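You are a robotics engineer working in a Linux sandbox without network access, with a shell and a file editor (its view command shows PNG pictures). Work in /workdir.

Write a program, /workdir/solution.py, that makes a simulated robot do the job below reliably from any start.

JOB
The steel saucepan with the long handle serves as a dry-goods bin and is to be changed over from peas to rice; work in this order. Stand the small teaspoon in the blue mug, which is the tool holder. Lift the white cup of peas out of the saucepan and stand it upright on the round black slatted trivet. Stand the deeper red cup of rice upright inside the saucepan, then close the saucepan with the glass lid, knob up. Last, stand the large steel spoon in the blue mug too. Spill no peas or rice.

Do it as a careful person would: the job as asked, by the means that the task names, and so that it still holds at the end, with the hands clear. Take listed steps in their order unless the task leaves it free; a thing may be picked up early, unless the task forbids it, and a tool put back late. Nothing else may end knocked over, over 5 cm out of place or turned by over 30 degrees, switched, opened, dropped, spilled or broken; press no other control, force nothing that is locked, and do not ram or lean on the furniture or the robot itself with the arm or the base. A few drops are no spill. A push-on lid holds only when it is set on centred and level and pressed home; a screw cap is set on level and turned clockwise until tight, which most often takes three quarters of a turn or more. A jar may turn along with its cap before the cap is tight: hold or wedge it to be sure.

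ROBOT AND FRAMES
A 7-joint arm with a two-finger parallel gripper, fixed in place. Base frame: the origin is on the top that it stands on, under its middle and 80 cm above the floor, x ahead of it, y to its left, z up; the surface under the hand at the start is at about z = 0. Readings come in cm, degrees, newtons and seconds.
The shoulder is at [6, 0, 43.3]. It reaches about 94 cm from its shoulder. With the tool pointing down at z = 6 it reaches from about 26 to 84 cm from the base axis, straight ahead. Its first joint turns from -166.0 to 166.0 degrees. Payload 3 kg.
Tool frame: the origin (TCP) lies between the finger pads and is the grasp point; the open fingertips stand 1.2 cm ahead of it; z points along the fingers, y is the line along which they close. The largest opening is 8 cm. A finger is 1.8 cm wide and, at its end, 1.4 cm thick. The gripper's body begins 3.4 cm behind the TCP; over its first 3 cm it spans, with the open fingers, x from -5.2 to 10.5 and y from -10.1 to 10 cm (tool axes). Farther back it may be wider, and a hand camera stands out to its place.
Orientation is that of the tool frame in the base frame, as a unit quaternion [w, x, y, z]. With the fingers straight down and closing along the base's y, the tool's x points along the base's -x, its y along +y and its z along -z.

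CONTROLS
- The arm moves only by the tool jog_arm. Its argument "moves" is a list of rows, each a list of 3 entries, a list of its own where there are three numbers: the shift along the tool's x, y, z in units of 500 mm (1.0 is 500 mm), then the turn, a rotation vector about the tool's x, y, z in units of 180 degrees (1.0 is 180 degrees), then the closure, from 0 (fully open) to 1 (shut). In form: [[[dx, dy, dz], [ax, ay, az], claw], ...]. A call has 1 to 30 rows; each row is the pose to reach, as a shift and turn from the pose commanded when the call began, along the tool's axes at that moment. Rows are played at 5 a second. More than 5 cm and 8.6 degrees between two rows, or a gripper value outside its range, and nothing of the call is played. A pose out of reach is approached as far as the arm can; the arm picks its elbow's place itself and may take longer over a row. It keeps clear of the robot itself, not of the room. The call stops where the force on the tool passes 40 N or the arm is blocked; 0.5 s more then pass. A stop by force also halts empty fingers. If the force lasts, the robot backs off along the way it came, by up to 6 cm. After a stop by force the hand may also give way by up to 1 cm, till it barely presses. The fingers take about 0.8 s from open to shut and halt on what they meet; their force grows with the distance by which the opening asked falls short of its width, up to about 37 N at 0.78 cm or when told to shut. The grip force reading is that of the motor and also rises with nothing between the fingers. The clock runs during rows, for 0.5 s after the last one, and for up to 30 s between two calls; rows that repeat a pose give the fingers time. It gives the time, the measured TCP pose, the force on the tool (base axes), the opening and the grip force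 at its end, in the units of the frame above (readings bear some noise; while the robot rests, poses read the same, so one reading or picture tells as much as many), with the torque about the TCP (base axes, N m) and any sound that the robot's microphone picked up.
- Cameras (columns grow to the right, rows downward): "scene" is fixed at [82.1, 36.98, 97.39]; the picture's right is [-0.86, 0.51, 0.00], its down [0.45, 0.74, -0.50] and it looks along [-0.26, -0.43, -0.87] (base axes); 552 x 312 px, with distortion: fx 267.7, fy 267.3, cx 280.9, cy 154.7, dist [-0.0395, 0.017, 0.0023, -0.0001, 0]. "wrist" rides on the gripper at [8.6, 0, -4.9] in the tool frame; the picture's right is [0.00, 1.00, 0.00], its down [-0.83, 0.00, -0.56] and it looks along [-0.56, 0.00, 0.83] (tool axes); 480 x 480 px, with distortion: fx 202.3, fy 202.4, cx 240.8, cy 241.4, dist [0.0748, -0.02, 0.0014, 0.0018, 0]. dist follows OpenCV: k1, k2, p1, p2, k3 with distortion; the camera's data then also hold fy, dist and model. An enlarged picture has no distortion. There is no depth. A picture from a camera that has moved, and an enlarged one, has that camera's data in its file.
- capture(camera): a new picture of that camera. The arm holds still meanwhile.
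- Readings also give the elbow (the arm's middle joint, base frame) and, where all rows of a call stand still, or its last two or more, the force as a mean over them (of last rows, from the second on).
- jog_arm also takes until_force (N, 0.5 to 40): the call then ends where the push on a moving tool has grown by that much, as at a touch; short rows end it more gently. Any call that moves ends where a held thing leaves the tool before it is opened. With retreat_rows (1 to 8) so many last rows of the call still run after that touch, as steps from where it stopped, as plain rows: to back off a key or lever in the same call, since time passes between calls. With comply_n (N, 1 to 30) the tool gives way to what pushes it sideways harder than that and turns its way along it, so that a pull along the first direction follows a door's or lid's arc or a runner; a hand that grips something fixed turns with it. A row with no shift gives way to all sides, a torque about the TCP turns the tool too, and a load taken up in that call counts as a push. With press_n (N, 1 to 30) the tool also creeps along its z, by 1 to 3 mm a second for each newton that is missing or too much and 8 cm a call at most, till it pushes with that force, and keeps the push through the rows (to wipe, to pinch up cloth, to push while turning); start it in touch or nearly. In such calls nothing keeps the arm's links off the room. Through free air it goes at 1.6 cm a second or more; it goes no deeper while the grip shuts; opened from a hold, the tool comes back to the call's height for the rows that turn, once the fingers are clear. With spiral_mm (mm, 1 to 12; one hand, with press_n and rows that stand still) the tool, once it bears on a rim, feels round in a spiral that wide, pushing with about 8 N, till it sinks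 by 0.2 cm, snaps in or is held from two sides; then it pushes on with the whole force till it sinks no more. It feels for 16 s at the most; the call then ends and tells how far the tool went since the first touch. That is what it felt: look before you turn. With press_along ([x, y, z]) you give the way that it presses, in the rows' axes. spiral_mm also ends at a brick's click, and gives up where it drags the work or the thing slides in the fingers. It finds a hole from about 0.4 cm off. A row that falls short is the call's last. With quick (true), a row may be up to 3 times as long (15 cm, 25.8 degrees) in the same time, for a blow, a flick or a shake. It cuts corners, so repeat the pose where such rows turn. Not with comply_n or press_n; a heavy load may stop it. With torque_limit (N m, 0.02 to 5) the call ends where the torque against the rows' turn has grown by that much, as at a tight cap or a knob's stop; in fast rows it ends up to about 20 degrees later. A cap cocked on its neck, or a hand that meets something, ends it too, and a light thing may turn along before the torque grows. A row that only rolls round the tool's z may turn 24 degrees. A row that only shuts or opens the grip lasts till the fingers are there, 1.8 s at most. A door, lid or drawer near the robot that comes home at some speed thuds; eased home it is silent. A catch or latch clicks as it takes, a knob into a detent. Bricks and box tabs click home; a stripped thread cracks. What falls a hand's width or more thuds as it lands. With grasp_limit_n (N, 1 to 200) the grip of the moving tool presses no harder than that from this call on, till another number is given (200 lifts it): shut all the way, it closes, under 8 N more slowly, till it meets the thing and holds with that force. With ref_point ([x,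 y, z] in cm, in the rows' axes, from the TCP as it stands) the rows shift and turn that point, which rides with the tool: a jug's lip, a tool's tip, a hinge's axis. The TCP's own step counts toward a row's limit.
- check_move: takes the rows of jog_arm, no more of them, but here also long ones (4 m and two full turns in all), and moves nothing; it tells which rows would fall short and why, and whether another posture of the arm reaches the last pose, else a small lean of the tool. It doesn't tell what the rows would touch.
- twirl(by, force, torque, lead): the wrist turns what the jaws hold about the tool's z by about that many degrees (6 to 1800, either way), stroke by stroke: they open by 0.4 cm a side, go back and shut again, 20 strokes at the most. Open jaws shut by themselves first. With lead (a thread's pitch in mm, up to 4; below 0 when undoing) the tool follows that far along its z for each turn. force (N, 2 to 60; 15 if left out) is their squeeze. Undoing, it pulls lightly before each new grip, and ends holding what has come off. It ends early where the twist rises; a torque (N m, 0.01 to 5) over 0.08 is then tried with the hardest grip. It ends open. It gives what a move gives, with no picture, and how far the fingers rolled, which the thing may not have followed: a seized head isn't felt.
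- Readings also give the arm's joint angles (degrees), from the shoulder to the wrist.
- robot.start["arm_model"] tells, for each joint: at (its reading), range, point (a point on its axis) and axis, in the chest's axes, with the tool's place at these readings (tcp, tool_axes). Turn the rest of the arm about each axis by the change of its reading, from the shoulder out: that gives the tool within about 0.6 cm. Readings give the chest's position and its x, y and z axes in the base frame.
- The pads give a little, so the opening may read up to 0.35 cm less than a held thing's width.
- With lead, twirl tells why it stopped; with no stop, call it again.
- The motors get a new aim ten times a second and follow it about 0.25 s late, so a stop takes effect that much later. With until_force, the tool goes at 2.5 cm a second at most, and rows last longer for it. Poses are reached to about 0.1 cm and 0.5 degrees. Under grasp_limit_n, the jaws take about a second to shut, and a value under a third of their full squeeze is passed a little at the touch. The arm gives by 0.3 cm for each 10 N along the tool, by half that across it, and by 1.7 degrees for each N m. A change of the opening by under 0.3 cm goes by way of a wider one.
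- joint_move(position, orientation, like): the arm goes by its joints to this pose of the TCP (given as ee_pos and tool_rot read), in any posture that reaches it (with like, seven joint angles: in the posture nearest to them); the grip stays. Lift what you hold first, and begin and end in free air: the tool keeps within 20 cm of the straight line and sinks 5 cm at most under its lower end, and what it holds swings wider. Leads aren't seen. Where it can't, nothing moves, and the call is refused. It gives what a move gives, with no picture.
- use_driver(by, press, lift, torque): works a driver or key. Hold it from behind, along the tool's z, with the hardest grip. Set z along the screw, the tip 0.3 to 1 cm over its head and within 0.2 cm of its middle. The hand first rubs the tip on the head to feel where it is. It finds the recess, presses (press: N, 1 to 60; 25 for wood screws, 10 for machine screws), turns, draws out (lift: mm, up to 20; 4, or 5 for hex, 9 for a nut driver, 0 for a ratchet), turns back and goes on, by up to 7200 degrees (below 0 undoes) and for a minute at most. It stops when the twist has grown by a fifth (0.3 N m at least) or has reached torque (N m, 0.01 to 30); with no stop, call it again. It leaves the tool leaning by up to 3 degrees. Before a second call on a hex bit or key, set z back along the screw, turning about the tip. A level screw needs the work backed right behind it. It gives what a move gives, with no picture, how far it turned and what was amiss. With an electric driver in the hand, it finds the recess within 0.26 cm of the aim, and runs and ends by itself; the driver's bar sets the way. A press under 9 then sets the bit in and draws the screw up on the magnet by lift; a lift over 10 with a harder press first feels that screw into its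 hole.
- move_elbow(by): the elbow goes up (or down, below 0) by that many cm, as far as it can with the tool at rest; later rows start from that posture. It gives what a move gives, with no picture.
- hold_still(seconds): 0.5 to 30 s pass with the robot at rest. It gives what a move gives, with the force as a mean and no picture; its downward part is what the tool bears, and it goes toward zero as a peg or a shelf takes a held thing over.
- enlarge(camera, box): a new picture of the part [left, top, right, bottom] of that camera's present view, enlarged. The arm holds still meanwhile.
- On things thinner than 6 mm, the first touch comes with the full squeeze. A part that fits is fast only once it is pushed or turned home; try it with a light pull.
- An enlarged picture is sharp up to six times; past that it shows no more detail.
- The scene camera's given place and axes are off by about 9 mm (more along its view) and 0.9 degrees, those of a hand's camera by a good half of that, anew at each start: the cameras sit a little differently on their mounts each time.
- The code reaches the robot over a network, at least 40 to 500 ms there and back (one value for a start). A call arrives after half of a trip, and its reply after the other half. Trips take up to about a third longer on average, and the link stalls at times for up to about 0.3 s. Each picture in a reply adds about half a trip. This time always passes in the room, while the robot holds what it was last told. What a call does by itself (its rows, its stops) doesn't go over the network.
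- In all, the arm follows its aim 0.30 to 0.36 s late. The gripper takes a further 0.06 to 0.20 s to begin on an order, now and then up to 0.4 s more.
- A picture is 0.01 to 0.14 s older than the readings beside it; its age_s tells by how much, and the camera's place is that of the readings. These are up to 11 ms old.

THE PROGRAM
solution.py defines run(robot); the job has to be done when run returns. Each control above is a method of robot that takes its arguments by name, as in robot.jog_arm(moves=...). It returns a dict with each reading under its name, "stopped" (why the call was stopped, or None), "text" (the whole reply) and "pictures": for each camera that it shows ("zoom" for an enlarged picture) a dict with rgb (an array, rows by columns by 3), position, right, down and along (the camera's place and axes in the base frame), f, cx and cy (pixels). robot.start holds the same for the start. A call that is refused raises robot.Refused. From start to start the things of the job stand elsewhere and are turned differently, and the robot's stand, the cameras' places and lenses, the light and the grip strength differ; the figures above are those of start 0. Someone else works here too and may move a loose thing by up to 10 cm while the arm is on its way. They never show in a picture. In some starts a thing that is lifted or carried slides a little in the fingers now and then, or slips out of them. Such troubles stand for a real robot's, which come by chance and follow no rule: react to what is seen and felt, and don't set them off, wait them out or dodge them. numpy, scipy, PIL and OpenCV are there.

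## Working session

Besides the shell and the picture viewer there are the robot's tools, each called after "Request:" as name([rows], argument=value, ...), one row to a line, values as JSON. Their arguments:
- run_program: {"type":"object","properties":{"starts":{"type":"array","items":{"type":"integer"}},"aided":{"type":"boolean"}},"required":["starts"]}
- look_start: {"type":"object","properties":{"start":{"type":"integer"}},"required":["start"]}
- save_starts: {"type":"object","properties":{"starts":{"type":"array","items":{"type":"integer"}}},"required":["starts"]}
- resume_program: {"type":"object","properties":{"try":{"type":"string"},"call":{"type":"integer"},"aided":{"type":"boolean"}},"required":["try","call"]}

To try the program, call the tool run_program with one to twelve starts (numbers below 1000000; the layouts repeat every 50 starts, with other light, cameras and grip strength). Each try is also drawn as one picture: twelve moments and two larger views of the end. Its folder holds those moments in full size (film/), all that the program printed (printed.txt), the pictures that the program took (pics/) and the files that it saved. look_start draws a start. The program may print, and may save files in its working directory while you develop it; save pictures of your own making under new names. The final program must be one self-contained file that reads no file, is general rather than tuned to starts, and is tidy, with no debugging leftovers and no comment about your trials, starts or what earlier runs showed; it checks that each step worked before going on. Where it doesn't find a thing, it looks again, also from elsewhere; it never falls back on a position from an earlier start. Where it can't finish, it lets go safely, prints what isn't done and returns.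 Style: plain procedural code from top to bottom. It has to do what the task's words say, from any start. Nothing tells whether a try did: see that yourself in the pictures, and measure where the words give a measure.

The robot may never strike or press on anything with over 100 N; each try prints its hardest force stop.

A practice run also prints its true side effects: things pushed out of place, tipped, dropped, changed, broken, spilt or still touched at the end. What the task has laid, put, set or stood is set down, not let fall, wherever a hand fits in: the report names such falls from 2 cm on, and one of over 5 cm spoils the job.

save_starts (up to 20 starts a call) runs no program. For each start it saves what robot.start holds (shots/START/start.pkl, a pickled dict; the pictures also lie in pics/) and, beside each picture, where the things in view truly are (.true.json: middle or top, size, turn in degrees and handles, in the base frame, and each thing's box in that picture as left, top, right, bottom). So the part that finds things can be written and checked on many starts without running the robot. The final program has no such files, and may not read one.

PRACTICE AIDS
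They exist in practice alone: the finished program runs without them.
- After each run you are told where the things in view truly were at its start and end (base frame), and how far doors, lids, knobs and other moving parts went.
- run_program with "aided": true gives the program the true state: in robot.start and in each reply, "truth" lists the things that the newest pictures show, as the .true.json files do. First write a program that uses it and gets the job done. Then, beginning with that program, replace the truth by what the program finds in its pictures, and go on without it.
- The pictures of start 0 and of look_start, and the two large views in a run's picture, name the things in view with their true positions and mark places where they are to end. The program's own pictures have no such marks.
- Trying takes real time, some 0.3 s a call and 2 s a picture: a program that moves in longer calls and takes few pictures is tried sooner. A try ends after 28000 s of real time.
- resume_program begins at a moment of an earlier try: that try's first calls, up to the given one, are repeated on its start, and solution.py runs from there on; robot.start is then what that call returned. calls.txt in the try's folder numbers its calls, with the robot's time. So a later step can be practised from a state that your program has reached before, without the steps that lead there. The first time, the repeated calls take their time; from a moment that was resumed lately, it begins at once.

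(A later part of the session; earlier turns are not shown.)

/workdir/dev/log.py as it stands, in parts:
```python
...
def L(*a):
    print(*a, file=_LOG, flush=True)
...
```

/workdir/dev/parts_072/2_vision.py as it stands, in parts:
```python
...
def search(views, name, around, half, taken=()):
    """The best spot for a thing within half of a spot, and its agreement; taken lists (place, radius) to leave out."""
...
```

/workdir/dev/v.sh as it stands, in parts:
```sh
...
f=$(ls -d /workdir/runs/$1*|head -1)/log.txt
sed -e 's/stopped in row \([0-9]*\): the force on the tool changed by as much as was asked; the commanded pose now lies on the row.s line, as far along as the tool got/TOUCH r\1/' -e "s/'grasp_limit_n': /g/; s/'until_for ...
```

View /workdir/runs/071_start50/film.png

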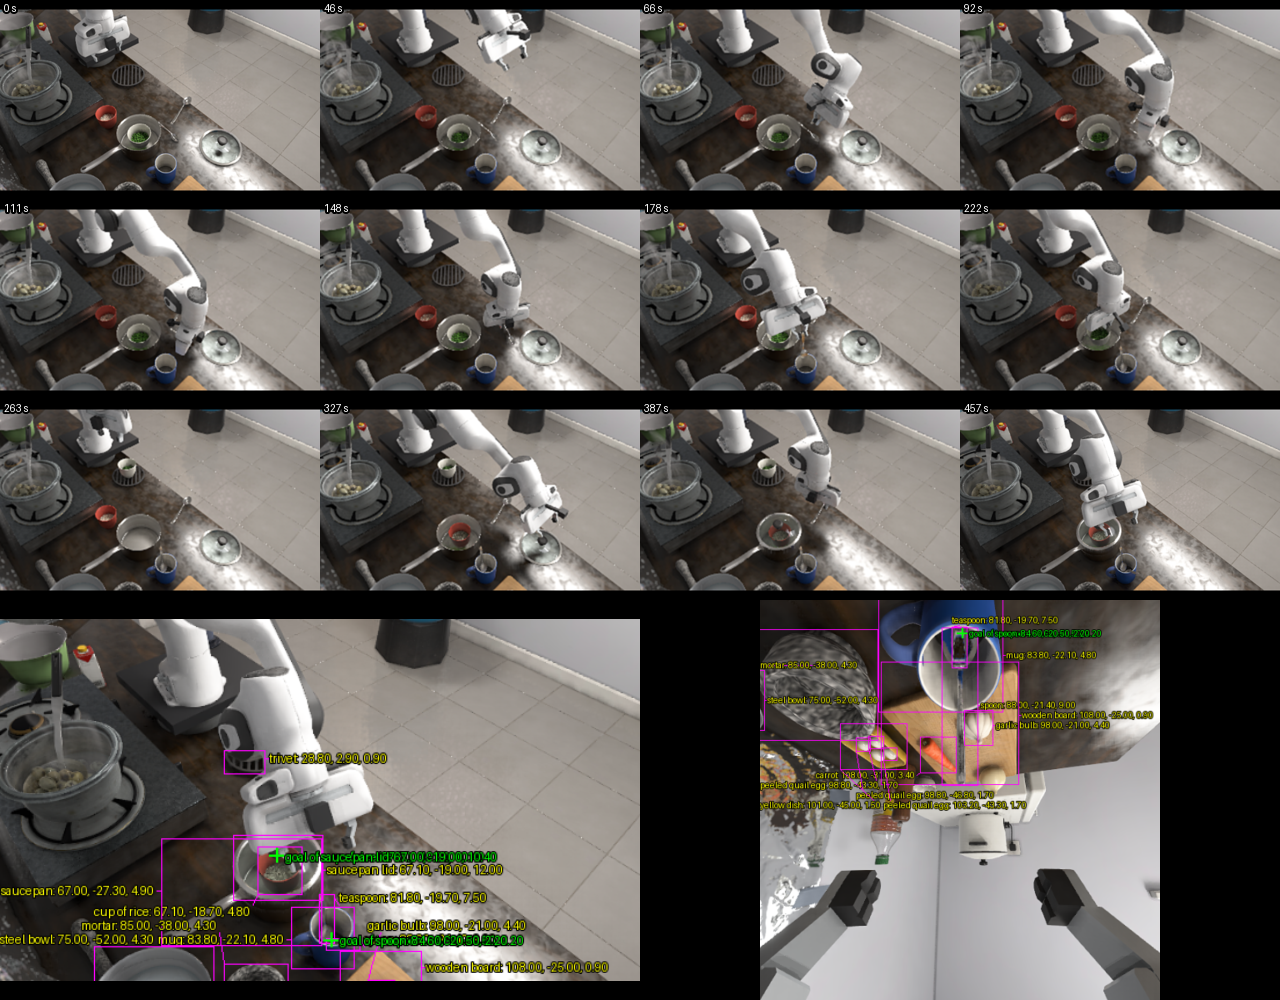

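Request:
run_program(starts=[53,54,55,57,58,59,61,62,64,66,67,52], aided=true)

```text
start 53: the program ran to its end; ended at 344 s after 200 calls; force stops 0; side effects: none; picture: runs/072_start53/film.png
truly, at the start (base frame, cm): teaspoon middle [74.0, 3.0, 0.7], turned 180.0 degrees; mug middle [80.0, -22.8, 4.8], turned -90.0 degrees; cup of peas middle [62.0, -19.0, 4.3], turned 180.0 degrees; trivet middle [25.9, 2.2, 0.9], turned -112.0 degrees; cup of rice middle [44.2, -11.2, 4.3], turned 85.0 degrees; saucepan middle [62.0, -27.3, 4.9], turned -90.0 degrees; saucepan lid middle [96.3, 1.9, 2.9], turned -113.0 degrees; spoon middle [61.3, 2.1, 0.9], turned -75.0 degrees
truly, at the end (base frame, cm): teaspoon middle [77.4, -20.3, 7.4], turned -18.0 degrees; mug middle [80.0, -22.8, 4.8], turned -90.0 degrees; cup of peas middle [26.8, 2.2, 5.6], turned 104.0 degrees; trivet middle [25.9, 2.2, 0.9], turned -112.0 degrees; cup of rice middle [62.4, -19.1, 4.8], turned 82.0 degrees; saucepan middle [62.0, -27.3, 4.9], turned -90.0 degrees; saucepan lid middle [62.0, -19.0, 12.0], turned -113.0 degrees; spoon middle [77.6, -20.4, 9.5], turned -15.0 degrees; garlic bulb middle [93.0, -21.0, 4.4], turned -160.0 degrees; mortar middle [80.0, -38.0, 4.3], turned 180.0 degrees; carrot middle [103.0, -31.0, 3.4], turned -172.0 degrees; wooden board middle [103.0, -25.0, 0.9], turned -178.0 degrees; peeled quail egg middle [93.8, -43.3, 1.7], turned 0.0 degrees; steel bowl middle [70.0, -52.0, 4.3], turned 180.0 degrees; peeled quail egg middle [93.8, -46.8, 1.7], turned -17.0 degrees; peeled quail egg middle [98.2, -43.3, 1.7], turned -162.0 degrees
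truly, parts that move: left burner knob turns from 0 (shut) to 160 (open) degrees: 0 at the start, 0 to 0 on the way, 0 at the end; right pot cupboard door turns from 0 (shut) to 108 (open) degrees: 0 at the start, 0 to 0 on the way, 0 at the end
Trouble: the teaspoon has moved.

start 54: the program ran to its end; ended at 1387 s after 534 calls; force stops 0; side effects: none; picture: runs/072_start54/film.png
truly, at the start (base frame, cm): teaspoon middle [70.7, 9.7, 0.7], turned -37.0 degrees; mug middle [85.0, -22.8, 4.8], turned -90.0 degrees; cup of peas middle [67.0, -19.0, 4.3], turned 180.0 degrees; trivet middle [33.6, 0.1, 0.9], turned -74.0 degrees; cup of rice middle [51.0, -13.0, 4.3], turned 180.0 degrees; saucepan middle [67.0, -27.3, 4.9], turned -90.0 degrees; saucepan lid middle [106.3, 2.9, 2.9], turned -1.0 degrees; spoon middle [57.8, 5.1, 0.9], turned 73.0 degrees; aluminium pot middle [25.0, -41.5, 18.4], turned -180.0 degrees; quail egg middle [26.8, -45.9, 20.0], turned 25.0 degrees; left burner knob middle [25.0, -18.9, 5.1], turned to 0.0 degrees (shut 0.0, open 160.0); quail egg middle [24.6, -44.5, 19.0], turned -111.0 degrees; skimmer middle [16.3, -38.5, 24.2], turned 149.0 degrees; quail egg middle [22.9, -46.3, 20.3], turned -171.0 degrees; quail egg middle [22.1, -44.4, 18.3], turned 93.0 degrees; pan support middle [23.7, -41.5, 11.0], turned 180.0 degrees
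truly, at the end (base frame, cm): teaspoon middle [82.5, -20.4, 7.2], turned -18.0 degrees; mug middle [85.0, -22.8, 4.8], turned -90.0 degrees; cup of peas middle [33.7, 0.2, 5.6], turned 150.0 degrees; trivet middle [33.6, 0.1, 0.9], turned -74.0 degrees; cup of rice middle [67.0, -19.0, 4.8], turned 180.0 degrees; saucepan middle [67.0, -27.3, 4.9], turned -90.0 degrees; saucepan lid middle [67.0, -19.1, 12.0], turned 8.0 degrees; spoon middle [82.6, -20.3, 9.4], turned -16.0 degrees; garlic bulb middle [98.0, -21.0, 4.4], turned -160.0 degrees; mortar middle [85.0, -38.0, 4.3], turned 180.0 degrees; carrot middle [108.0, -31.0, 3.4], turned -172.0 degrees; wooden board middle [108.0, -25.0, 0.9], turned -178.0 degrees; peeled quail egg middle [98.8, -43.3, 1.7], turned 0.0 degrees; steel bowl middle [75.0, -52.0, 4.3], turned 180.0 degrees; peeled quail egg middle [98.8, -46.7, 1.7], turned -17.0 degrees; peeled quail egg middle [103.2, -43.3, 1.7], turned -162.0 degrees
truly, parts that move: left burner knob turns from 0 (shut) to 160 (open) degrees: 0 at the start, 0 to 0 on the way, 0 at the end; right pot cupboard door turns from 0 (shut) to 108 (open) degrees: 0 at the start, 0 to 0 on the way, 0 at the end; top counter unit drawer slides from 0 (shut) to 475 (open) mm: 0 at the start, 0 to 0 on the way, 0 at the end; left pot cupboard door turns from 0 (shut) to 108 (open) degrees: 0 at the start, 0 to 0 on the way, 0 at the end

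start 55: the program ran to its end; ended at 1456 s after 696 calls; force stops 0; side effects: none; picture: runs/072_start55/film.png
truly, at the start (base frame, cm): teaspoon middle [84.1, 4.9, 0.7], turned 88.0 degrees; mug middle [85.0, -22.8, 4.8], turned -90.0 degrees; cup of peas middle [67.0, -19.0, 4.3], turned 180.0 degrees; trivet middle [33.8, -7.7, 0.9], turned -8.0 degrees; cup of rice middle [49.4, -26.3, 4.3], turned 153.0 degrees; saucepan middle [67.0, -27.4, 4.9], turned -90.0 degrees; saucepan lid middle [115.3, 2.8, 2.9], turned 55.0 degrees; spoon middle [69.7, -0.1, 0.9], turned 180.0 degrees; left burner knob middle [25.0, -18.9, 5.1], turned to 0.0 degrees (shut 0.0, open 160.0); quail egg middle [27.2, -40.8, 18.1], turned -32.0 degrees
truly, at the end (base frame, cm): teaspoon middle [80.2, -19.0, 6.6], turned -179.0 degrees; mug middle [85.0, -22.8, 4.8], turned -90.0 degrees; cup of peas middle [33.9, -7.7, 5.6], turned 135.0 degrees; trivet middle [33.8, -7.7, 0.9], turned -8.0 degrees; cup of rice middle [67.1, -18.9, 4.8], turned 169.0 degrees; saucepan middle [67.0, -27.4, 4.9], turned -90.0 degrees; saucepan lid middle [67.1, -19.0, 12.0], turned 85.0 degrees; spoon middle [82.1, -20.3, 9.4], turned -15.0 degrees; garlic bulb middle [98.0, -21.0, 4.4], turned -160.0 degrees; mortar middle [85.0, -38.0, 4.3], turned 180.0 degrees; carrot middle [108.0, -31.0, 3.4], turned -172.0 degrees; wooden board middle [108.0, -25.0, 0.9], turned -178.0 degrees; peeled quail egg middle [98.8, -43.3, 1.7], turned 0.0 degrees; steel bowl middle [75.0, -52.0, 4.3], turned 180.0 degrees; peeled quail egg middle [98.8, -46.8, 1.7], turned -17.0 degrees; peeled quail egg middle [103.2, -43.3, 1.7], turned -162.0 degrees
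truly, parts that move: left burner knob turns from 0 (shut) to 160 (open) degrees: 0 at the start, 0 to 0 on the way, 0 at the end; left pot cupboard door turns from 0 (shut) to 108 (open) degrees: 0 at the start, 0 to 0 on the way, 0 at the end; right pot cupboard door turns from 0 (shut) to 108 (open) degrees: 0 at the start, 0 to 0 on the way, 0 at the end; top counter unit drawer slides from 0 (shut) to 475 (open) mm: 0 at the start, 0 to 0 on the way, 0 at the end

start 57: the program ran to its end; ended at 954 s after 390 calls; force stops 0; side effects: none; picture: runs/072_start57/film.png
truly, at the start (base frame, cm): teaspoon middle [70.3, 9.3, 0.7], turned -149.0 degrees; mug middle [77.5, -21.0, 4.8], turned -103.0 degrees; cup of peas middle [62.0, -19.0, 4.3], turned 180.0 degrees; trivet middle [27.1, 7.4, 0.9], turned -179.0 degrees; cup of rice middle [45.2, -20.5, 4.3], turned 5.0 degrees; saucepan middle [62.0, -27.3, 4.9], turned -90.0 degrees; saucepan lid middle [102.5, 0.3, 2.9], turned -13.0 degrees; spoon middle [64.7, -0.1, 0.9], turned 180.0 degrees; left burner knob middle [20.0, -18.9, 5.1], turned to 0.0 degrees (shut 0.0, open 160.0)
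truly, at the end (base frame, cm): teaspoon middle [76.4, -17.0, 7.4], turned -57.0 degrees; mug middle [77.5, -21.0, 4.8], turned -103.0 degrees; cup of peas middle [27.4, 7.4, 5.6], turned 44.0 degrees; trivet middle [27.1, 7.4, 0.9], turned -179.0 degrees; cup of rice middle [62.0, -19.0, 4.8], turned 21.0 degrees; saucepan middle [62.0, -27.3, 4.9], turned -90.0 degrees; saucepan lid middle [62.0, -19.1, 12.0], turned -21.0 degrees; spoon middle [75.2, -18.1, 9.3], turned -19.0 degrees; garlic bulb middle [93.0, -21.0, 4.4], turned -160.0 degrees; mortar middle [80.0, -38.0, 4.3], turned 180.0 degrees; carrot middle [103.0, -31.0, 3.4], turned -172.0 degrees; wooden board middle [103.0, -25.0, 0.9], turned -178.0 degrees; peeled quail egg middle [93.8, -43.3, 1.7], turned 0.0 degrees; steel bowl middle [70.0, -52.0, 4.3], turned 180.0 degrees; peeled quail egg middle [93.8, -46.8, 1.7], turned -17.0 degrees; peeled quail egg middle [98.2, -43.3, 1.7], turned -162.0 degrees
truly, parts that move: left burner knob turns from 0 (shut) to 160 (open) degrees: 0 at the start, 0 to 0 on the way, 0 at the end; left pot cupboard door turns from 0 (shut) to 108 (open) degrees: 0 at the start, 0 to 0 on the way, 0 at the end
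Trouble: the large spoon has moved.

start 58: the program ran to its end; ended at 345 s after 191 calls; force stops 0; side effects: none; picture: runs/072_start58/film.png
truly, at the start (base frame, cm): teaspoon middle [73.3, -1.5, 0.7], turned 92.0 degrees; mug middle [73.2, -19.3, 4.8], turned -73.0 degrees; cup of peas middle [57.0, -19.0, 4.3], turned 180.0 degrees; trivet middle [29.6, 1.5, 0.9], turned 174.0 degrees; cup of rice middle [41.3, -26.4, 4.3], turned 81.0 degrees; saucepan middle [57.0, -27.3, 4.9], turned -90.0 degrees; saucepan lid middle [93.5, 0.9, 2.9], turned -155.0 degrees; spoon middle [51.5, -1.4, 0.9], turned -21.0 degrees
truly, at the end (base frame, cm): teaspoon middle [71.4, -15.2, 7.5], turned -61.0 degrees; mug middle [73.2, -19.3, 4.8], turned -73.0 degrees; cup of rice middle [56.6, -19.3, 4.8], turned 89.0 degrees; saucepan middle [57.0, -27.3, 4.9], turned -90.0 degrees; saucepan lid middle [56.9, -18.8, 12.0], turned -173.0 degrees; spoon middle [70.2, -16.7, 8.9], turned -19.0 degrees; garlic bulb middle [88.0, -21.0, 4.4], turned -160.0 degrees; mortar middle [75.0, -38.0, 4.3], turned 180.0 degrees; carrot middle [98.0, -31.0, 3.4], turned -172.0 degrees; wooden board middle [98.0, -25.0, 0.9], turned -178.0 degrees; peeled quail egg middle [88.8, -43.3, 1.7], turned 0.0 degrees; steel bowl middle [65.0, -52.0, 4.3], turned 180.0 degrees; peeled quail egg middle [88.8, -46.8, 1.7], turned -17.0 degrees; peeled quail egg middle [93.2, -43.3, 1.7], turned -162.0 degrees
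truly, parts that move: left pot cupboard door turns from 0 (shut) to 108 (open) degrees: 0 at the start, 0 to 0 on the way, 0 at the end; left burner knob turns from 0 (shut) to 160 (open) degrees: 0 at the start, 0 to 0 on the way, 0 at the end

start 59: the program ran to its end; ended at 374 s after 210 calls; force stops 0; side effects: none; picture: runs/072_start59/film.png
truly, at the start (base frame, cm): teaspoon middle [69.3, 5.9, 0.7], turned 62.0 degrees; mug middle [75.0, -22.8, 4.8], turned -90.0 degrees; cup of peas middle [57.0, -19.0, 4.3], turned 180.0 degrees; trivet middle [40.0, 3.0, 0.9], turned 180.0 degrees; cup of rice middle [39.3, -18.4, 4.3], turned -130.0 degrees; saucepan middle [57.0, -27.3, 4.9], turned -90.0 degrees; saucepan lid middle [89.3, 1.6, 2.9], turned -174.0 degrees; spoon middle [55.2, 2.9, 0.9], turned 78.0 degrees
truly, at the end (base frame, cm): teaspoon middle [72.3, -20.2, 7.4], turned -17.0 degrees; mug middle [75.0, -22.8, 4.8], turned -90.0 degrees; cup of peas middle [40.1, 3.1, 5.6], turned 180.0 degrees; trivet middle [40.0, 3.0, 0.9], turned 180.0 degrees; cup of rice middle [57.1, -18.9, 4.8], turned -129.0 degrees; saucepan middle [57.0, -27.3, 4.9], turned -90.0 degrees; saucepan lid middle [57.0, -19.0, 12.0], turned -174.0 degrees; spoon middle [73.0, -19.0, 9.4], turned -31.0 degrees; garlic bulb middle [88.0, -21.0, 4.4], turned -160.0 degrees; mortar middle [75.0, -38.0, 4.3], turned 180.0 degrees; carrot middle [98.0, -31.0, 3.4], turned -172.0 degrees; wooden board middle [98.0, -25.0, 0.9], turned -178.0 degrees; peeled quail egg middle [88.8, -43.3, 1.7], turned 0.0 degrees; peeled quail egg middle [93.2, -43.3, 1.7], turned -162.0 degrees; peeled quail egg middle [88.8, -46.8, 1.7], turned -17.0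 degrees; steel bowl middle [65.0, -52.0, 4.3], turned 180.0 degrees
truly, parts that move: right pot cupboard door turns from 0 (shut) to 108 (open) degrees: 0 at the start, 0 to 0 on the way, 0 at the end; left pot cupboard door turns from 0 (shut) to 108 (open) degrees: 0 at the start, 0 to 0 on the way, 0 at the end; left burner knob turns from 0 (shut) to 160 (open) degrees: 0 at the start, 0 to 0 on the way, 0 at the end
Trouble: the large spoon has moved.

start 61: the program ran to its end; ended at 486 s after 219 calls; force stops 0; side effects: none; picture: runs/072_start61/film.png
truly, at the start (base frame, cm): teaspoon middle [65.8, -1.1, 0.7], turned -92.0 degrees; mug middle [65.0, -22.8, 4.8], turned -90.0 degrees; cup of peas middle [47.0, -19.0, 4.3], turned 180.0 degrees; trivet middle [30.0, 3.0, 0.9], turned 180.0 degrees; cup of rice middle [31.0, -13.0, 4.3], turned 180.0 degrees; saucepan middle [47.0, -27.3, 4.9], turned -90.0 degrees; saucepan lid middle [87.5, 4.6, 2.9], turned 129.0 degrees; spoon middle [49.7, 0.0, 0.9], turned -180.0 degrees; mortar middle [65.0, -38.0, 4.3], turned 180.0 degrees; garlic bulb middle [78.0, -21.0, 4.4], turned -160.0 degrees
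truly, at the end (base frame, cm): teaspoon middle [62.5, -20.0, 7.4], turned -20.0 degrees; mug middle [65.0, -22.8, 4.8], turned -90.0 degrees; trivet middle [30.0, 3.0, 0.9], turned 180.0 degrees; cup of rice middle [47.1, -18.9, 4.8], turned -136.0 degrees; saucepan middle [47.0, -27.3, 4.9], turned -90.0 degrees; saucepan lid middle [47.0, -19.0, 12.0], turned 114.0 degrees; spoon middle [63.0, -19.5, 8.7], turned -37.0 degrees; garlic bulb middle [78.0, -21.0, 4.4], turned -160.0 degrees; mortar middle [65.0, -38.0, 4.3], turned 180.0 degrees; carrot middle [88.0, -31.0, 3.4], turned -172.0 degrees; wooden board middle [88.0, -25.0, 0.9], turned -178.0 degrees; peeled quail egg middle [78.8, -43.3, 1.7], turned 0.0 degrees; steel bowl middle [55.0, -52.0, 4.3], turned 180.0 degrees; peeled quail egg middle [83.2, -43.3, 1.7], turned -162.0 degrees; peeled quail egg middle [78.8, -46.7, 1.7], turned -17.0 degrees; yellow dish middle [81.0, -45.0, 1.5], turned 180.0 degrees
truly, parts that move: left pot cupboard door turns from 0 (shut) to 108 (open) degrees: 0 at the start, 0 to 0 on the way, 0 at the end; left burner knob turns from 0 (shut) to 160 (open) degrees: 0 at the start, 0 to 0 on the way, 0 at the end
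Trouble: the teaspoon has moved.

start 62: the program ran to its end; ended at 1334 s after 601 calls; force stops 0; side effects: none; picture: runs/072_start62/film.png
truly, at the start (base frame, cm): teaspoon middle [53.7, 58.0, 0.7], turned -135.0 degrees; mug middle [76.2, 44.0, 4.8], turned -45.0 degrees; cup of peas middle [60.8, 34.0, 4.3], turned -135.0 degrees; trivet middle [15.7, 22.9, 0.9], turned -101.0 degrees; cup of rice middle [50.1, 19.8, 4.3], turned -26.0 degrees; saucepan middle [66.7, 28.1, 4.9], turned -45.0 degrees; saucepan lid middle [74.2, 80.5, 2.9], turned 43.0 degrees; spoon middle [57.5, 50.4, 0.9], turned 43.0 degrees; left burner knob middle [31.1, 4.3, 5.1], turned to 0.0 degrees (shut 0.0, open 160.0); quail egg middle [48.1, -9.6, 18.1], turned 13.0 degrees; quail egg middle [51.2, -9.1, 18.5], turned 14.0 degrees; skimmer middle [38.7, -15.7, 24.2], turned -166.0 degrees; aluminium pot middle [47.0, -11.7, 18.4], turned -135.0 degrees
truly, at the end (base frame, cm): teaspoon middle [72.7, 43.7, 7.4], turned 33.0 degrees; mug middle [76.2, 44.0, 4.8], turned -45.0 degrees; cup of peas middle [18.5, 25.7, 5.6], turned -150.0 degrees; trivet middle [15.7, 22.9, 0.9], turned -101.0 degrees; cup of rice middle [60.9, 33.9, 4.8], turned -27.0 degrees; saucepan middle [66.7, 28.1, 4.9], turned -45.0 degrees; saucepan lid middle [60.8, 33.8, 12.0], turned 57.0 degrees; spoon middle [72.9, 43.8, 9.6], turned 34.0 degrees; mortar middle [87.0, 33.3, 4.3], turned -135.0 degrees; garlic bulb middle [84.1, 54.5, 4.4], turned -115.0 degrees; carrot middle [98.3, 54.5, 3.4], turned -127.0 degrees; wooden board middle [94.0, 58.7, 0.9], turned -133.0 degrees; peeled quail egg middle [100.5, 39.3, 1.7], turned 45.0 degrees; steel bowl middle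 [89.8, 16.3, 4.3], turned -135.0 degrees; peeled quail egg middle [102.9, 36.9, 1.7], turned 28.0 degrees; peeled quail egg middle [103.6, 42.4, 1.7], turned -117.0 degrees
truly, parts that move: left burner knob turns from 0 (shut) to 160 (open) degrees: 0 at the start, 0 to 0 on the way, 0 at the end; left pot cupboard door turns from 0 (shut) to 108 (open) degrees: 0 at the start, 0 to 0 on the way, 0 at the end

start 64: the program ran to its end; ended at 1444 s after 649 calls; force stops 0; side effects: none; picture: runs/072_start64/film.png
truly, at the start (base frame, cm): teaspoon middle [82.1, 0.0, 0.7], turned -79.0 degrees; mug middle [92.3, -25.1, 4.8], turned -92.0 degrees; cup of peas middle [77.0, -19.0, 4.3], turned 180.0 degrees; trivet middle [40.1, 2.4, 0.9], turned -8.0 degrees; cup of rice middle [59.5, -21.8, 4.3], turned 30.0 degrees; saucepan middle [77.0, -27.4, 4.9], turned -90.0 degrees; saucepan lid middle [114.0, 3.3, 2.9], turned 135.0 degrees; spoon middle [69.3, 4.2, 0.9], turned -125.0 degrees
truly, at the end (base frame, cm): mug middle [92.3, -25.1, 4.8], turned -92.0 degrees; cup of peas middle [40.2, 2.3, 5.6], turned 180.0 degrees; trivet middle [40.1, 2.4, 0.9], turned -8.0 degrees; cup of rice middle [76.9, -19.0, 4.8], turned 29.0 degrees; saucepan middle [77.0, -27.4, 4.9], turned -90.0 degrees; saucepan lid middle [77.1, -19.2, 12.0], turned 157.0 degrees; spoon middle [89.8, -22.7, 9.5], turned -17.0 degrees; mortar middle [95.0, -38.0, 4.3], turned 180.0 degrees; garlic bulb middle [108.0, -21.0, 4.4], turned -160.0 degrees; carrot middle [118.0, -31.0, 3.4], turned -172.0 degrees; steel bowl middle [85.0, -52.0, 4.3], turned 180.0 degrees; peeled quail egg middle [108.8, -43.4, 1.7], turned 0.0 degrees; wooden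 board middle [118.0, -25.0, 0.9], turned -178.0 degrees; peeled quail egg middle [108.8, -46.8, 1.7], turned -17.0 degrees; peeled quail egg middle [113.2, -43.3, 1.7], turned -162.0 degrees; yellow dish middle [111.0, -45.0, 1.5], turned 180.0 degrees
truly, parts that move: left burner knob turns from 0 (shut) to 160 (open) degrees: 0 at the start, 0 to 0 on the way, 0 at the end

start 66: the program ran to its end; ended at 400 s after 204 calls; force stops 0; side effects: none; picture: runs/072_start66/film.png
truly, at the start (base frame, cm): teaspoon middle [65.9, 4.9, 0.7], turned -11.0 degrees; mug middle [80.0, -22.8, 4.8], turned -90.0 degrees; cup of peas middle [62.0, -19.0, 4.3], turned 180.0 degrees; trivet middle [41.6, 3.0, 0.9], turned 24.0 degrees; cup of rice middle [46.5, -16.4, 4.3], turned -7.0 degrees; saucepan middle [62.0, -27.3, 4.9], turned -90.0 degrees; saucepan lid middle [94.4, 1.0, 2.9], turned -18.0 degrees; spoon middle [70.6, -3.6, 0.9], turned -12.0 degrees
truly, at the end (base frame, cm): teaspoon middle [77.5, -20.4, 7.3], turned -17.0 degrees; mug middle [80.0, -22.8, 4.8], turned -90.0 degrees; cup of peas middle [41.8, 3.1, 5.6], turned -180.0 degrees; trivet middle [41.6, 3.0, 0.9], turned 24.0 degrees; cup of rice middle [62.0, -19.1, 4.8], turned -6.0 degrees; saucepan middle [62.0, -27.3, 4.9], turned -90.0 degrees; saucepan lid middle [61.8, -19.0, 12.0], turned -18.0 degrees; spoon middle [77.5, -20.4, 9.5], turned -15.0 degrees; garlic bulb middle [93.0, -21.0, 4.4], turned -160.0 degrees; mortar middle [80.0, -38.0, 4.3], turned 180.0 degrees; carrot middle [103.0, -31.0, 3.4], turned -172.0 degrees; wooden board middle [103.0, -25.0, 0.9], turned -178.0 degrees; peeled quail egg middle [93.8, -43.3, 1.7], turned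 0.0 degrees; steel bowl middle [70.0, -52.0, 4.3], turned 180.0 degrees; peeled quail egg middle [93.8, -46.8, 1.7], turned -17.0 degrees; peeled quail egg middle [98.2, -43.3, 1.7], turned -162.0 degrees
truly, parts that move: left burner knob turns from 0 (shut) to 160 (open) degrees: 0 at the start, 0 to 0 on the way, 0 at the end

start 67: the program ran to its end; ended at 407 s after 198 calls; force stops 0; side effects: none; picture: runs/072_start67/film.png
truly, at the start (base frame, cm): teaspoon middle [56.6, 11.9, 0.7], turned 9.0 degrees; mug middle [63.4, -18.3, 4.8], turned -93.0 degrees; cup of peas middle [47.0, -19.0, 4.3], turned 180.0 degrees; trivet middle [25.7, 5.3, 0.9], turned 109.0 degrees; cup of rice middle [30.5, -24.8, 4.3], turned 115.0 degrees; saucepan middle [47.0, -27.3, 4.9], turned -90.0 degrees; saucepan lid middle [85.2, 1.5, 2.9], turned -12.0 degrees; spoon middle [49.7, 0.0, 0.9], turned -180.0 degrees
truly, at the end (base frame, cm): teaspoon middle [64.2, -16.8, 6.6], turned 164.0 degrees; mug middle [63.4, -18.3, 4.8], turned -93.0 degrees; cup of peas middle [26.0, 5.8, 5.6], turned 56.0 degrees; trivet middle [25.7, 5.3, 0.9], turned 110.0 degrees; cup of rice middle [47.1, -19.0, 4.8], turned 10.0 degrees; saucepan middle [47.0, -27.3, 4.9], turned -90.0 degrees; saucepan lid middle [46.9, -19.0, 12.0], turned -12.0 degrees; spoon middle [66.3, -17.4, 8.4], turned 164.0 degrees; garlic bulb middle [78.0, -21.0, 4.4], turned -160.0 degrees; mortar middle [65.0, -38.0, 4.3], turned 180.0 degrees; carrot middle [88.0, -31.0, 3.4], turned -172.0 degrees; wooden board middle [88.0, -25.0, 0.9], turned -178.0 degrees; peeled quail egg middle [78.8, -43.3, 1.7], turned 0.0 degrees; onion middle [98.0, -20.0, 5.7],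 turned -180.0 degrees; steel bowl middle [55.0, -52.0, 4.3], turned 180.0 degrees; peeled quail egg middle [83.2, -43.3, 1.7], turned -162.0 degrees
truly, parts that move: left burner knob turns from 0 (shut) to 160 (open) degrees: 0 at the start, 0 to 0 on the way, 0 at the end

start 52: the program ran to its end; ended at 356 s after 196 calls; force stops 0; side effects: none; picture: runs/072_start52/film.png
truly, at the start (base frame, cm): teaspoon middle [85.3, 1.9, 0.7], turned 6.0 degrees; mug middle [92.5, -19.9, 4.8], turned -86.0 degrees; cup of peas middle [77.0, -19.0, 4.3], turned 180.0 degrees; trivet middle [45.6, 5.2, 0.9], turned 26.0 degrees; cup of rice middle [60.0, -20.8, 4.3], turned -166.0 degrees; saucepan middle [77.0, -27.4, 4.9], turned -90.0 degrees; saucepan lid middle [119.1, -0.5, 2.9], turned 90.0 degrees; spoon middle [80.0, -6.5, 0.9], turned 2.0 degrees
truly, at the end (base frame, cm): teaspoon middle [89.8, -17.7, 7.3], turned -12.0 degrees; mug middle [92.5, -19.9, 4.8], turned -86.0 degrees; cup of peas middle [45.8, 5.4, 5.6], turned -150.0 degrees; trivet middle [45.6, 5.2, 0.9], turned 26.0 degrees; cup of rice middle [77.1, -19.1, 4.8], turned -166.0 degrees; saucepan middle [77.0, -27.4, 4.9], turned -90.0 degrees; saucepan lid middle [119.1, -0.5, 2.9], turned 90.0 degrees; spoon middle [80.0, -6.5, 0.9], turned 2.0 degrees
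truly, parts that move: left burner knob turns from 0 (shut) to 160 (open) degrees: 0 at the start, 0 to 0 on the way, 0 at the end; right pot cupboard door turns from 0 (shut) to 108 (open) degrees: 0 at the start, 0 to 0 on the way, 0 at the end; top counter unit drawer slides from 0 (shut) to 475 (open) mm: 0 at the start, 0 to 0 on the way, 0 at the end; second counter unit drawer slides from 0 (shut) to 475 (open) mm: 0 at the start, 0 to 0 on the way, 0 at the end
Trouble: the lid is out of reach, even with the large spoon.
Trouble: the lid is out of reach, even with the large spoon.
Trouble: the lid is out of reach, even with the large spoon.
Trouble: the lid is out of reach, even with the large spoon.
Trouble: the lid is out of reach, even with the large spoon.
Trouble: the lid is out of reach, even with the large spoon.
Trouble: the lid is out of reach, even with the large spoon.
Trouble: the lid is out of reach, even with the large spoon.
Trouble: the lid is out of reach, even with the large spoon.
Trouble: the lid is out of reach, even with the large spoon.
Trouble: the lid is out of reach, even with the large spoon.
Trouble: the lid is out of reach, even with the large spoon.
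Trouble: the lid is out of reach, even with the large spoon.
Trouble: the lid is out of reach, even with the large spoon.
Trouble: the lid is out of reach, even with the large spoon.
Trouble: the lid is out of reach, even with the large spoon.
Trouble: the lid is out of reach, even with the large spoon.
Trouble: the lid is out of reach, even with the large spoon.
Trouble: the lid is out of reach, even with the large spoon.
Trouble: the lid is out of reach, even with the large spoon.
Not done: lid onto the saucepan, large spoon into the mug.
```

```bash
cd /workdir; for s in 55 58 61 64; do echo == $s; grep -o "teaspoon(\[[^)]*)" runs/072_start$s/log.txt | tail -4;  grep -o "cupofpeas(\[[^)]*)" runs/072_start$s/log.txt | tail -1; done; grep -n "teaspoon(" runs/072_start55/log.txt | sed 's/the commanded pose.*got//; s/the force on the tool changed by as much as was asked//' | cut -c1-220 | tail -12; ls runs/072_start55/film
```

```text
== 55
teaspoon([80.7,-19.7,19.7],165.0,63)
teaspoon([80.6,-19.7,11.9],165.0,62)
teaspoon([80.4,-19.7,8.7],165.0,57)
teaspoon([80.2,-19.0,6.6],-179.0,73)
cupofpeas([33.9,-7.7,5.6],135.0,0)
== 58
teaspoon([72.0,-16.2,18.8],-59.0,98)
teaspoon([71.9,-16.2,11.0],-64.0,98)
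teaspoon([72.0,-16.0,7.6],-65.0,99)
teaspoon([71.4,-15.2,7.5],-61.0,108)
cupofpeas([29.7,1.4,5.6],31.0,0)
== 61
teaspoon([63.5,-20.4,18.9],-23.0,100)
teaspoon([63.4,-20.5,10.9],-23.0,100)
teaspoon([63.5,-20.5,7.7],-20.0,100)
teaspoon([62.4,-20.0,7.4],-21.0,109)
cupofpeas([30.1,2.9,5.6],105.0,0)
== 64
teaspoon([90.8,-23.0,11.0],-16.0,101)
teaspoon([91.0,-23.0,7.6],-16.0,101)
teaspoon([89.8,-22.7,7.3],-15.0,112)
teaspoon([89.9,-22.7,7.2],-14.0,114)
cupofpeas([40.2,2.3,5.6],180.0,0)
1:1 survey  [41.04, -6.16, 42.96] F [-0.4, 0.3, -0.7] w 8.02      teaspoon([84.1,4.9,0.7],88.0,0) mug([85.0,-22.8,4.8],-90.0,0) cupofpeas([67.0,-19.0,4.3],180.0,0) trivet([33.8,-7.7,0.9],-8.0,0) cupofrice([49.4,-26.3,4.3
40:28 drag<take_spoon {'press_n': 4} [84.5, 10.02, 2.37] F [-0.8, 0.4, 3.6] w 0.03 f29.8     teaspoon([84.2,4.9,0.8],88.0,2)
41:29 drag<take_spoon {'press_n': 4} [80.71, 3.71, 2.38] F [0.4, 0.8, 3.8] w 0.03 f29.7     teaspoon([80.5,-1.4,0.7],89.0,1)
86:68 take_spoon<stand_spoon  [80.26, -5.09, 10.68] F [-0.2, 0.4, 0.1] w 0.81 f5.0     teaspoon([80.3,-1.6,8.5],89.0,22)
89:71 take_spoon<stand_spoon  [80.25, -5.19, 12.66] F [0.1, 0.3, -1.0] w 0.74 f27.4     teaspoon([80.3,-1.7,10.4],89.0,22)
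91:73 travel<line_up  [81.94, -19.95, 26.58] F [0.3, 0.5, -0.1] w 0.74 f28.2     teaspoon([80.8,-19.7,22.6],165.0,62)
92:74 travel<line_up  [81.99, -20.14, 23.7] F [0.3, -0.5, 0.0] w 0.74 f28.0     teaspoon([80.9,-19.9,19.7],165.0,63)
97:78 travel<line_up  [81.79, -20.04, 23.67] F [-0.2, 0.7, 0.2] w 0.74 f27.0     teaspoon([80.7,-19.7,19.7],165.0,63)
99:80 touch<lower_into_mug {'until_force': 2} [81.68, -20.05, 15.82] F [-0.8, 0.4, -0.7] w 0.74 f27.4     teaspoon([80.6,-19.7,11.9],165.0,62)
100:81 touch<lower_into_mug {'until_force': 2} [81.86, -20.02, 12.37] F [0.3, -0.7, -0.8] w 0.74 f27.5  stopped in row 12: ;    teaspoon([80.4,-19.7,8.7],165.0,57)
103:83 release<stand_spoon {'grasp_limit_n': 200} [81.84, -20.01, 12.48] F [0.1, 0.3, 0.0] w 3.02      teaspoon([80.2,-19.0,6.6],-179.0,73)
00_0s.png
01_48s.png
02_102s.png
03_144s.png
04_235s.png
05_327s.png
06_517s.png
07_720s.png
08_891s.png
09_1049s.png
10_1296s.png
11_1456s.png
```

View /workdir/runs/072_start55/film.png

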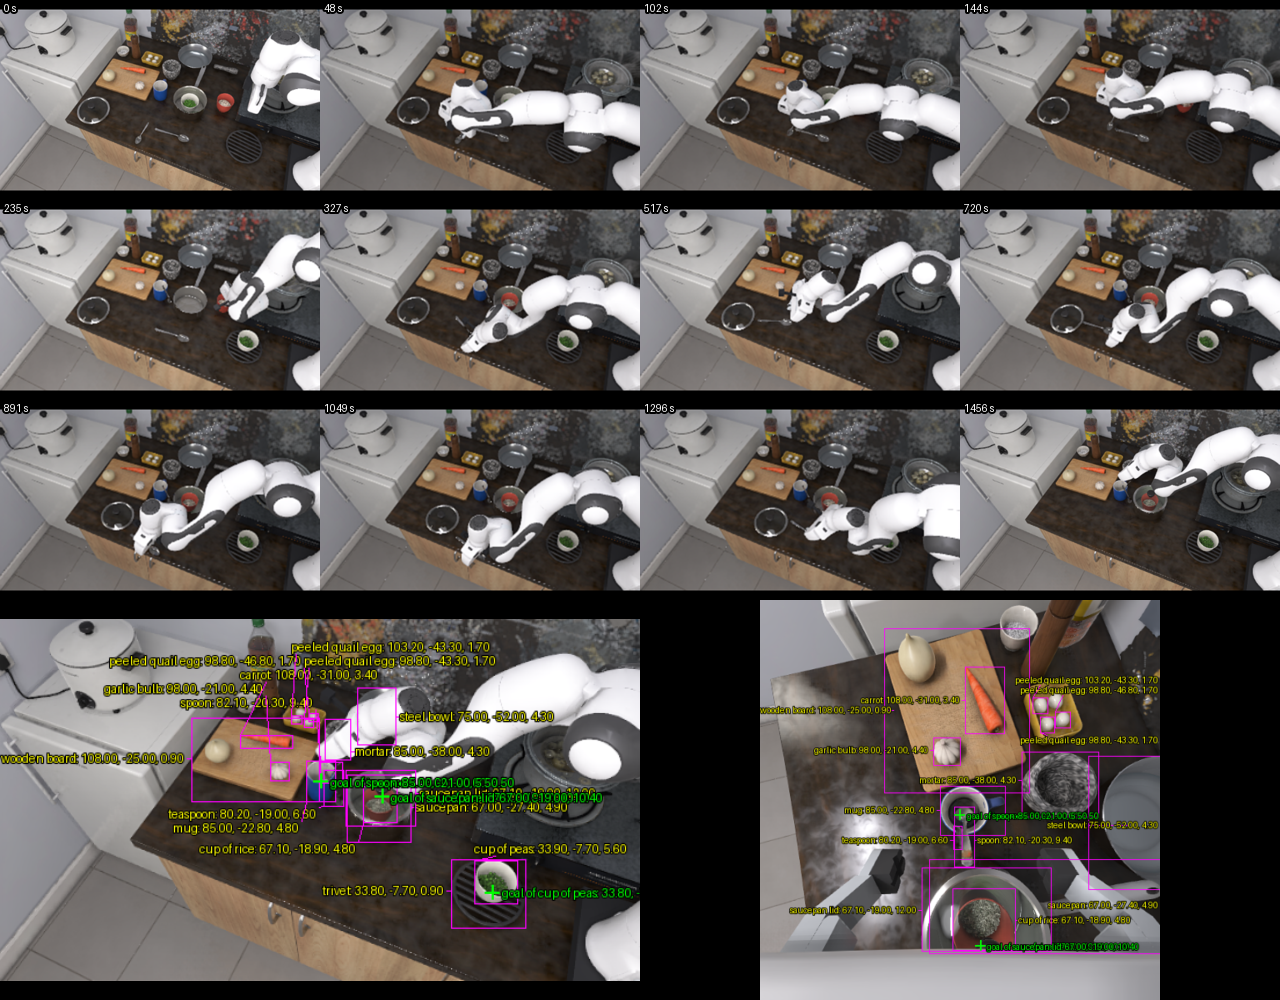

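```bash
cd /workdir
sed -n '56,90p' runs/072_start55/log.txt | sed 's/the commanded pose.*got//; s/the force on the tool changed by as much as was asked//' | cut -c1-170
cat > dev/hinges.py <<'E'
import glob,re,sys,json,numpy as np
rows=[]
for d in sorted(glob.glob('runs/0[4-9]*')+glob.glob('runs/1*')):
    try: L=[l for l in open(d+'/log.txt') if not l.startswith('   *')]
    except: continue
    if int(d[5:8])<int(sys.argv[1]): continue
    F=lambda l:(lambda f: float(f.group(1)) if f else 0)(re.search(r' f([\d.]+)',l))
    for i,l in enumerate(L[:-1]):
        if ' take_spoon<' in l and 'pinch_lightly<take_spoon' in L[i-1] and 'grasp_limit' not in l:
            w=float(re.search(r' w ([\d.]+)',L[i-1]).group(1))
            if w>2 or 'back_off' in L[i+1]: continue
            m=re.search(r'spoon\(\[[^\]]*\],[-\d.]+,(\d+)\)',l)
            n=0
            while 'pinch_lightly<take_spoon' in L[i-1-n] and 'touch<' not in L[i-1-n]: n+=1
            rows.append((w<.98,F(L[i-1]),F(l),int(m.group(1)) if m else -1,(n+1)//2,d[5:]))
for t in (True,False):
    s=sorted(r[1:] for r in rows if r[0]==t)
    print('tea' if t else 'big',len(s)); print(' '.join('%.1f/%.1f:%d(%d)'%r[:4] for r in s))
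E
python3 dev/hinges.py 55
```

```text
41 travel<line_up  [80.28, -5.1, 11.18] F [-0.3, -0.3, -0.1] w 7.98     
42 move_elbow
43 capture
   * search ('teaspoon', [80.4, -1.25, 0.0, 88.57], 0.62) 4.2s
   * search ('teaspoon', [80.37, -0.45, 1.38, 89.12], 0.48) 3.1s
   * plan_pinch [[80.3, -5.1, 1.2, 88.6, 0.0, 0.0]] 1.1s
45 travel<line_up  [80.23, -5.01, 11.13] F [0.8, 0.6, -0.1] w 7.98     
46 take_spoon<stand_spoon {'grasp_limit_n': 200} [80.3, -5.0, 11.2] F [0.2, -1.2, 0.1] w 0.0 f29.1    
47 lower<take_spoon {'until_force': 5} [80.23, -5.06, 2.28] F [0.6, -0.3, -0.2] w 0.0 f29.6    
48 capture
   * search ('teaspoon', [69.72, -3.5, 0.0, 5.94], 0.32) 1.5s
49 touch<pinch_lightly {'until_force': 3} [80.35, -5.1, 1.9] F [0.5, 0.2, 0.1] w 0.0 f29.4  stopped in row 7: ;   
50 pinch_lightly<take_spoon  [80.27, -5.16, 2.43] F [0.2, 0.3, 0.5] w 0.0     
51 pinch_lightly<take_spoon  [80.28, -5.16, 2.43] F [-0.1, 1.3, 0.9] w 2.11     
52 touch<pinch_lightly {'until_force': 2} [80.29, -5.1, 1.24] F [-1.0, 0.0, 0.5] w 2.11   stopped in row 12: ;   
53 pinch_lightly<take_spoon  [80.29, -5.1, 1.24] F [-0.3, 0.1, 0.2] w 0.84 f1.4    
54 pinch_lightly<take_spoon  [80.39, -5.06, 1.25] F [-0.4, 0.1, 0.1] w 1.87     
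55 pinch_lightly<take_spoon  [80.39, -5.06, 1.25] F [-0.3, 0.6, 0.0] w 0.89     
56 pinch_lightly<take_spoon  [80.39, -5.06, 1.25] F [0.6, 0.5, 0.7] w 1.82     
57 pinch_lightly<take_spoon  [80.39, -5.07, 1.25] F [0.3, 0.4, -0.1] w 0.79 f5.0    
58 pinch_lightly<take_spoon  [80.4, -5.07, 1.25] F [-0.7, -0.3, -0.2] w 1.78     
59 pinch_lightly<take_spoon  [80.39, -5.07, 1.25] F [0.6, -0.2, -0.8] w 0.87     
60 pinch_lightly<take_spoon  [80.4, -5.07, 1.25] F [0.2, -0.3, 0.5] w 1.76     
61 pinch_lightly<take_spoon  [80.3, -5.12, 1.26] F [-0.5, -0.6, -0.6] w 1.15   stopped in row 2: the held thing left the tool; the commanded pose is now the measured one 
62 pinch_lightly<take_spoon  [80.3, -5.12, 1.26] F [-0.3, 0.0, 0.2] w 1.7     
63 pinch_lightly<take_spoon  [80.3, -5.13, 1.26] F [-0.2, -0.1, 0.6] w 0.8 f7.0    
64 pinch_lightly<take_spoon  [80.3, -5.12, 1.26] F [1.1, 0.6, 0.5] w 1.7     
65 pinch_lightly<take_spoon  [80.3, -5.12, 1.26] F [0.2, 0.2, -0.3] w 0.82 f4.6    
66 pinch_lightly<take_spoon  [80.3, -5.13, 1.26] F [0.6, 0.0, 0.4] w 1.72     
67 pinch_lightly<take_spoon  [80.3, -5.13, 1.26] F [-0.2, 0.1, 0.0] w 0.81 f4.5    
68 take_spoon<stand_spoon  [80.26, -5.09, 10.68] F [-0.2, 0.4, 0.1] w 0.81 f5.0     teaspoon([80.3,-1.6,8.5],89.0,22)
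69 grip<tighten {'grasp_limit_n': 10} [80.26, -5.09, 10.66] F [-0.8, -0.1, -0.5] w 0.74 f26.6    
70 grip<tighten {'grasp_limit_n': 200} [80.26, -5.09, 10.67] F [0.3, -0.4, -0.2] w 0.74 f27.3    
71 take_spoon<stand_spoon  [80.25, -5.19, 12.66] F [0.1, 0.3, -1.0] w 0.74 f27.4     teaspoon([80.3,-1.7,10.4],89.0,22)
   * plan_into_mug [[81.8, -20.1, 23.7, 165.2, -41.0, 0.0], [81.8, -20.1, 11.5, 165.2, -41.0, 0.0], [81.8, -20.1, 10.0, 165.2, -41.0, 0.0]] 0.3s
tea 98
1.3/1.3:59(1) 1.3/3.0:57(1) 1.4/0.0:0(6) 1.4/2.2:59(2) 1.6/1.4:59(2) 1.6/1.5:59(1) 1.6/2.3:57(5) 1.6/2.3:59(4) 1.6/2.4:59(3) 1.7/1.5:58(1) 1.7/1.5:59(1) 1.7/1.7:59(1) 1.7/2.3:57(2) 1.8/1.4:59(1) 1.8/1.4:59(2) 1.8/1.5:59(1) 1.8/2.3:57(1) 1.8/2.6:59(8) 1.9/1.7:60(5) 1.9/2.3:60(3) 2.0/2.5:58(3) 2.0/2.6:60(3) 2.1/1.5:59(1) 2.1/1.7:58(3) 2.1/1.9:59(1) 2.1/2.1:59(9) 2.1/2.5:58(9) 2.1/3.5:59(2) 2.2/2.1:58(1) 2.2/2.1:59(4) 2.3/2.1:58(1) 2.3/2.3:123(1) 2.3/3.0:58(1) 2.3/3.0:58(2) 2.4/2.4:59(1) 2.4/2.8:59(1) 2.4/3.0:59(3) 2.5/2.9:59(4) 2.5/3.0:59(6) 2.6/2.5:59(1) 2.6/3.0:60(3) 2.6/3.2:160(2) 2.6/3.4:58(2) 2.7/2.9:59(2) 2.8/2.3:58(1) 2.8/2.4:57(3) 2.8/2.6:59(2) 2.8/2.8:59(3) 2.8/3.2:59(3) 2.8/3.7:61(3) 2.8/3.8:59(3) 2.8/4.4:58(3) 2.9/2.8:59(2) 2.9/2.9:59(2) 2.9/3.2:56(3) 2.9/3.4:59(4) 2.9/3.7:58(2) 3.0/3.5:59(8) 3.0/3.6:58(2) 3.0/3.6:58(3) 3.0/3.6:60(2) 3.1/4.1:57(3) 3.2/2.6:58(3) 3.3/3.2:59(5) 3.3/3.4:59(3) 3.3/3.5:58(2) 3.3/3.5:58(3) 3.3/3.8:59(2) 3.3/3.8:59(3) 3.3/3.9:60(6) 3.3/4.1:59(3) 3.4/3.2:59(2) 3.4/4.1:60(3) 3.5/3.7:57(3) 3.5/4.4:57(3) 3.6/3.1:59(3) 3.6/3.2:60(3) 3.6/3.9:57(3) 3.6/4.1:59(4) 3.6/4.7:59(3) 3.7/3.7:59(3) 3.7/4.1:58(4) 3.7/4.4:60(3) 3.7/4.7:60(5) 3.8/3.7:59(3) 3.8/4.1:59(4) 3.8/4.2:57(2) 3.8/4.3:60(4) 3.8/4.6:59(12) 3.8/4.9:59(6) 3.8/5.0:61(3) 3.9/4.2:59(4) 3.9/5.1:58(4) 4.0/3.8:58(4) 4.0/4.5:58(9) 4.1/3.8:127(6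) 4.2/4.6:59(6) 4.5/5.0:22(8)
big 79
1.3/0.0:58(3) 1.3/1.7:59(2) 1.4/1.4:58(2) 1.4/1.8:57(2) 1.5/1.7:57(2) 1.5/1.8:57(3) 1.5/2.0:58(3) 1.6/1.4:58(4) 1.7/1.8:58(4) 1.7/1.9:59(4) 1.7/2.2:58(3) 1.8/2.4:58(7) 1.9/1.5:58(4) 2.0/1.2:59(2) 2.0/1.8:59(2) 2.0/2.1:58(3) 2.0/2.2:58(3) 2.0/2.2:59(3) 2.0/2.6:58(2) 2.1/1.8:58(2) 2.1/1.8:59(1) 2.1/2.1:58(3) 2.1/2.6:57(2) 2.1/2.6:58(2) 2.2/1.5:59(2) 2.2/1.6:57(3) 2.2/1.7:58(1) 2.2/1.9:58(1) 2.2/2.1:58(2) 2.2/2.2:58(1) 2.2/2.2:58(3) 2.2/2.4:58(2) 2.2/2.7:57(2) 2.2/2.8:58(2) 2.2/2.9:57(2) 2.2/3.2:60(3) 2.2/3.3:58(4) 2.3/1.5:58(3) 2.3/1.6:58(3) 2.3/1.9:58(2) 2.3/2.0:59(2) 2.3/2.1:59(1) 2.3/2.6:58(1) 2.3/2.6:58(5) 2.3/2.7:58(3) 2.3/3.3:58(3) 2.4/1.6:58(3) 2.4/2.2:58(2) 2.4/2.5:58(4) 2.4/2.6:59(3) 2.4/3.1:57(2) 2.4/3.2:58(3) 2.5/1.9:58(3) 2.5/2.0:57(4) 2.5/2.1:59(2) 2.5/2.3:58(2) 2.5/2.6:57(1) 2.5/2.6:57(3) 2.5/2.7:58(2) 2.5/2.8:57(3) 2.5/2.8:58(2) 2.6/1.5:57(1) 2.6/1.6:58(2) 2.6/2.2:57(6) 2.6/2.8:58(3) 2.6/3.4:57(3) 2.7/3.0:59(2) 2.8/2.3:58(2) 2.8/2.7:58(2) 2.8/3.1:58(2) 3.0/2.8:59(3) 3.0/2.9:56(2) 3.0/3.1:60(3) 3.0/3.6:57(4) 3.2/2.5:58(2) 3.2/3.5:58(2) 3.3/3.1:58(2) 3.3/3.7:58(2) 3.5/3.8:59(5)
```

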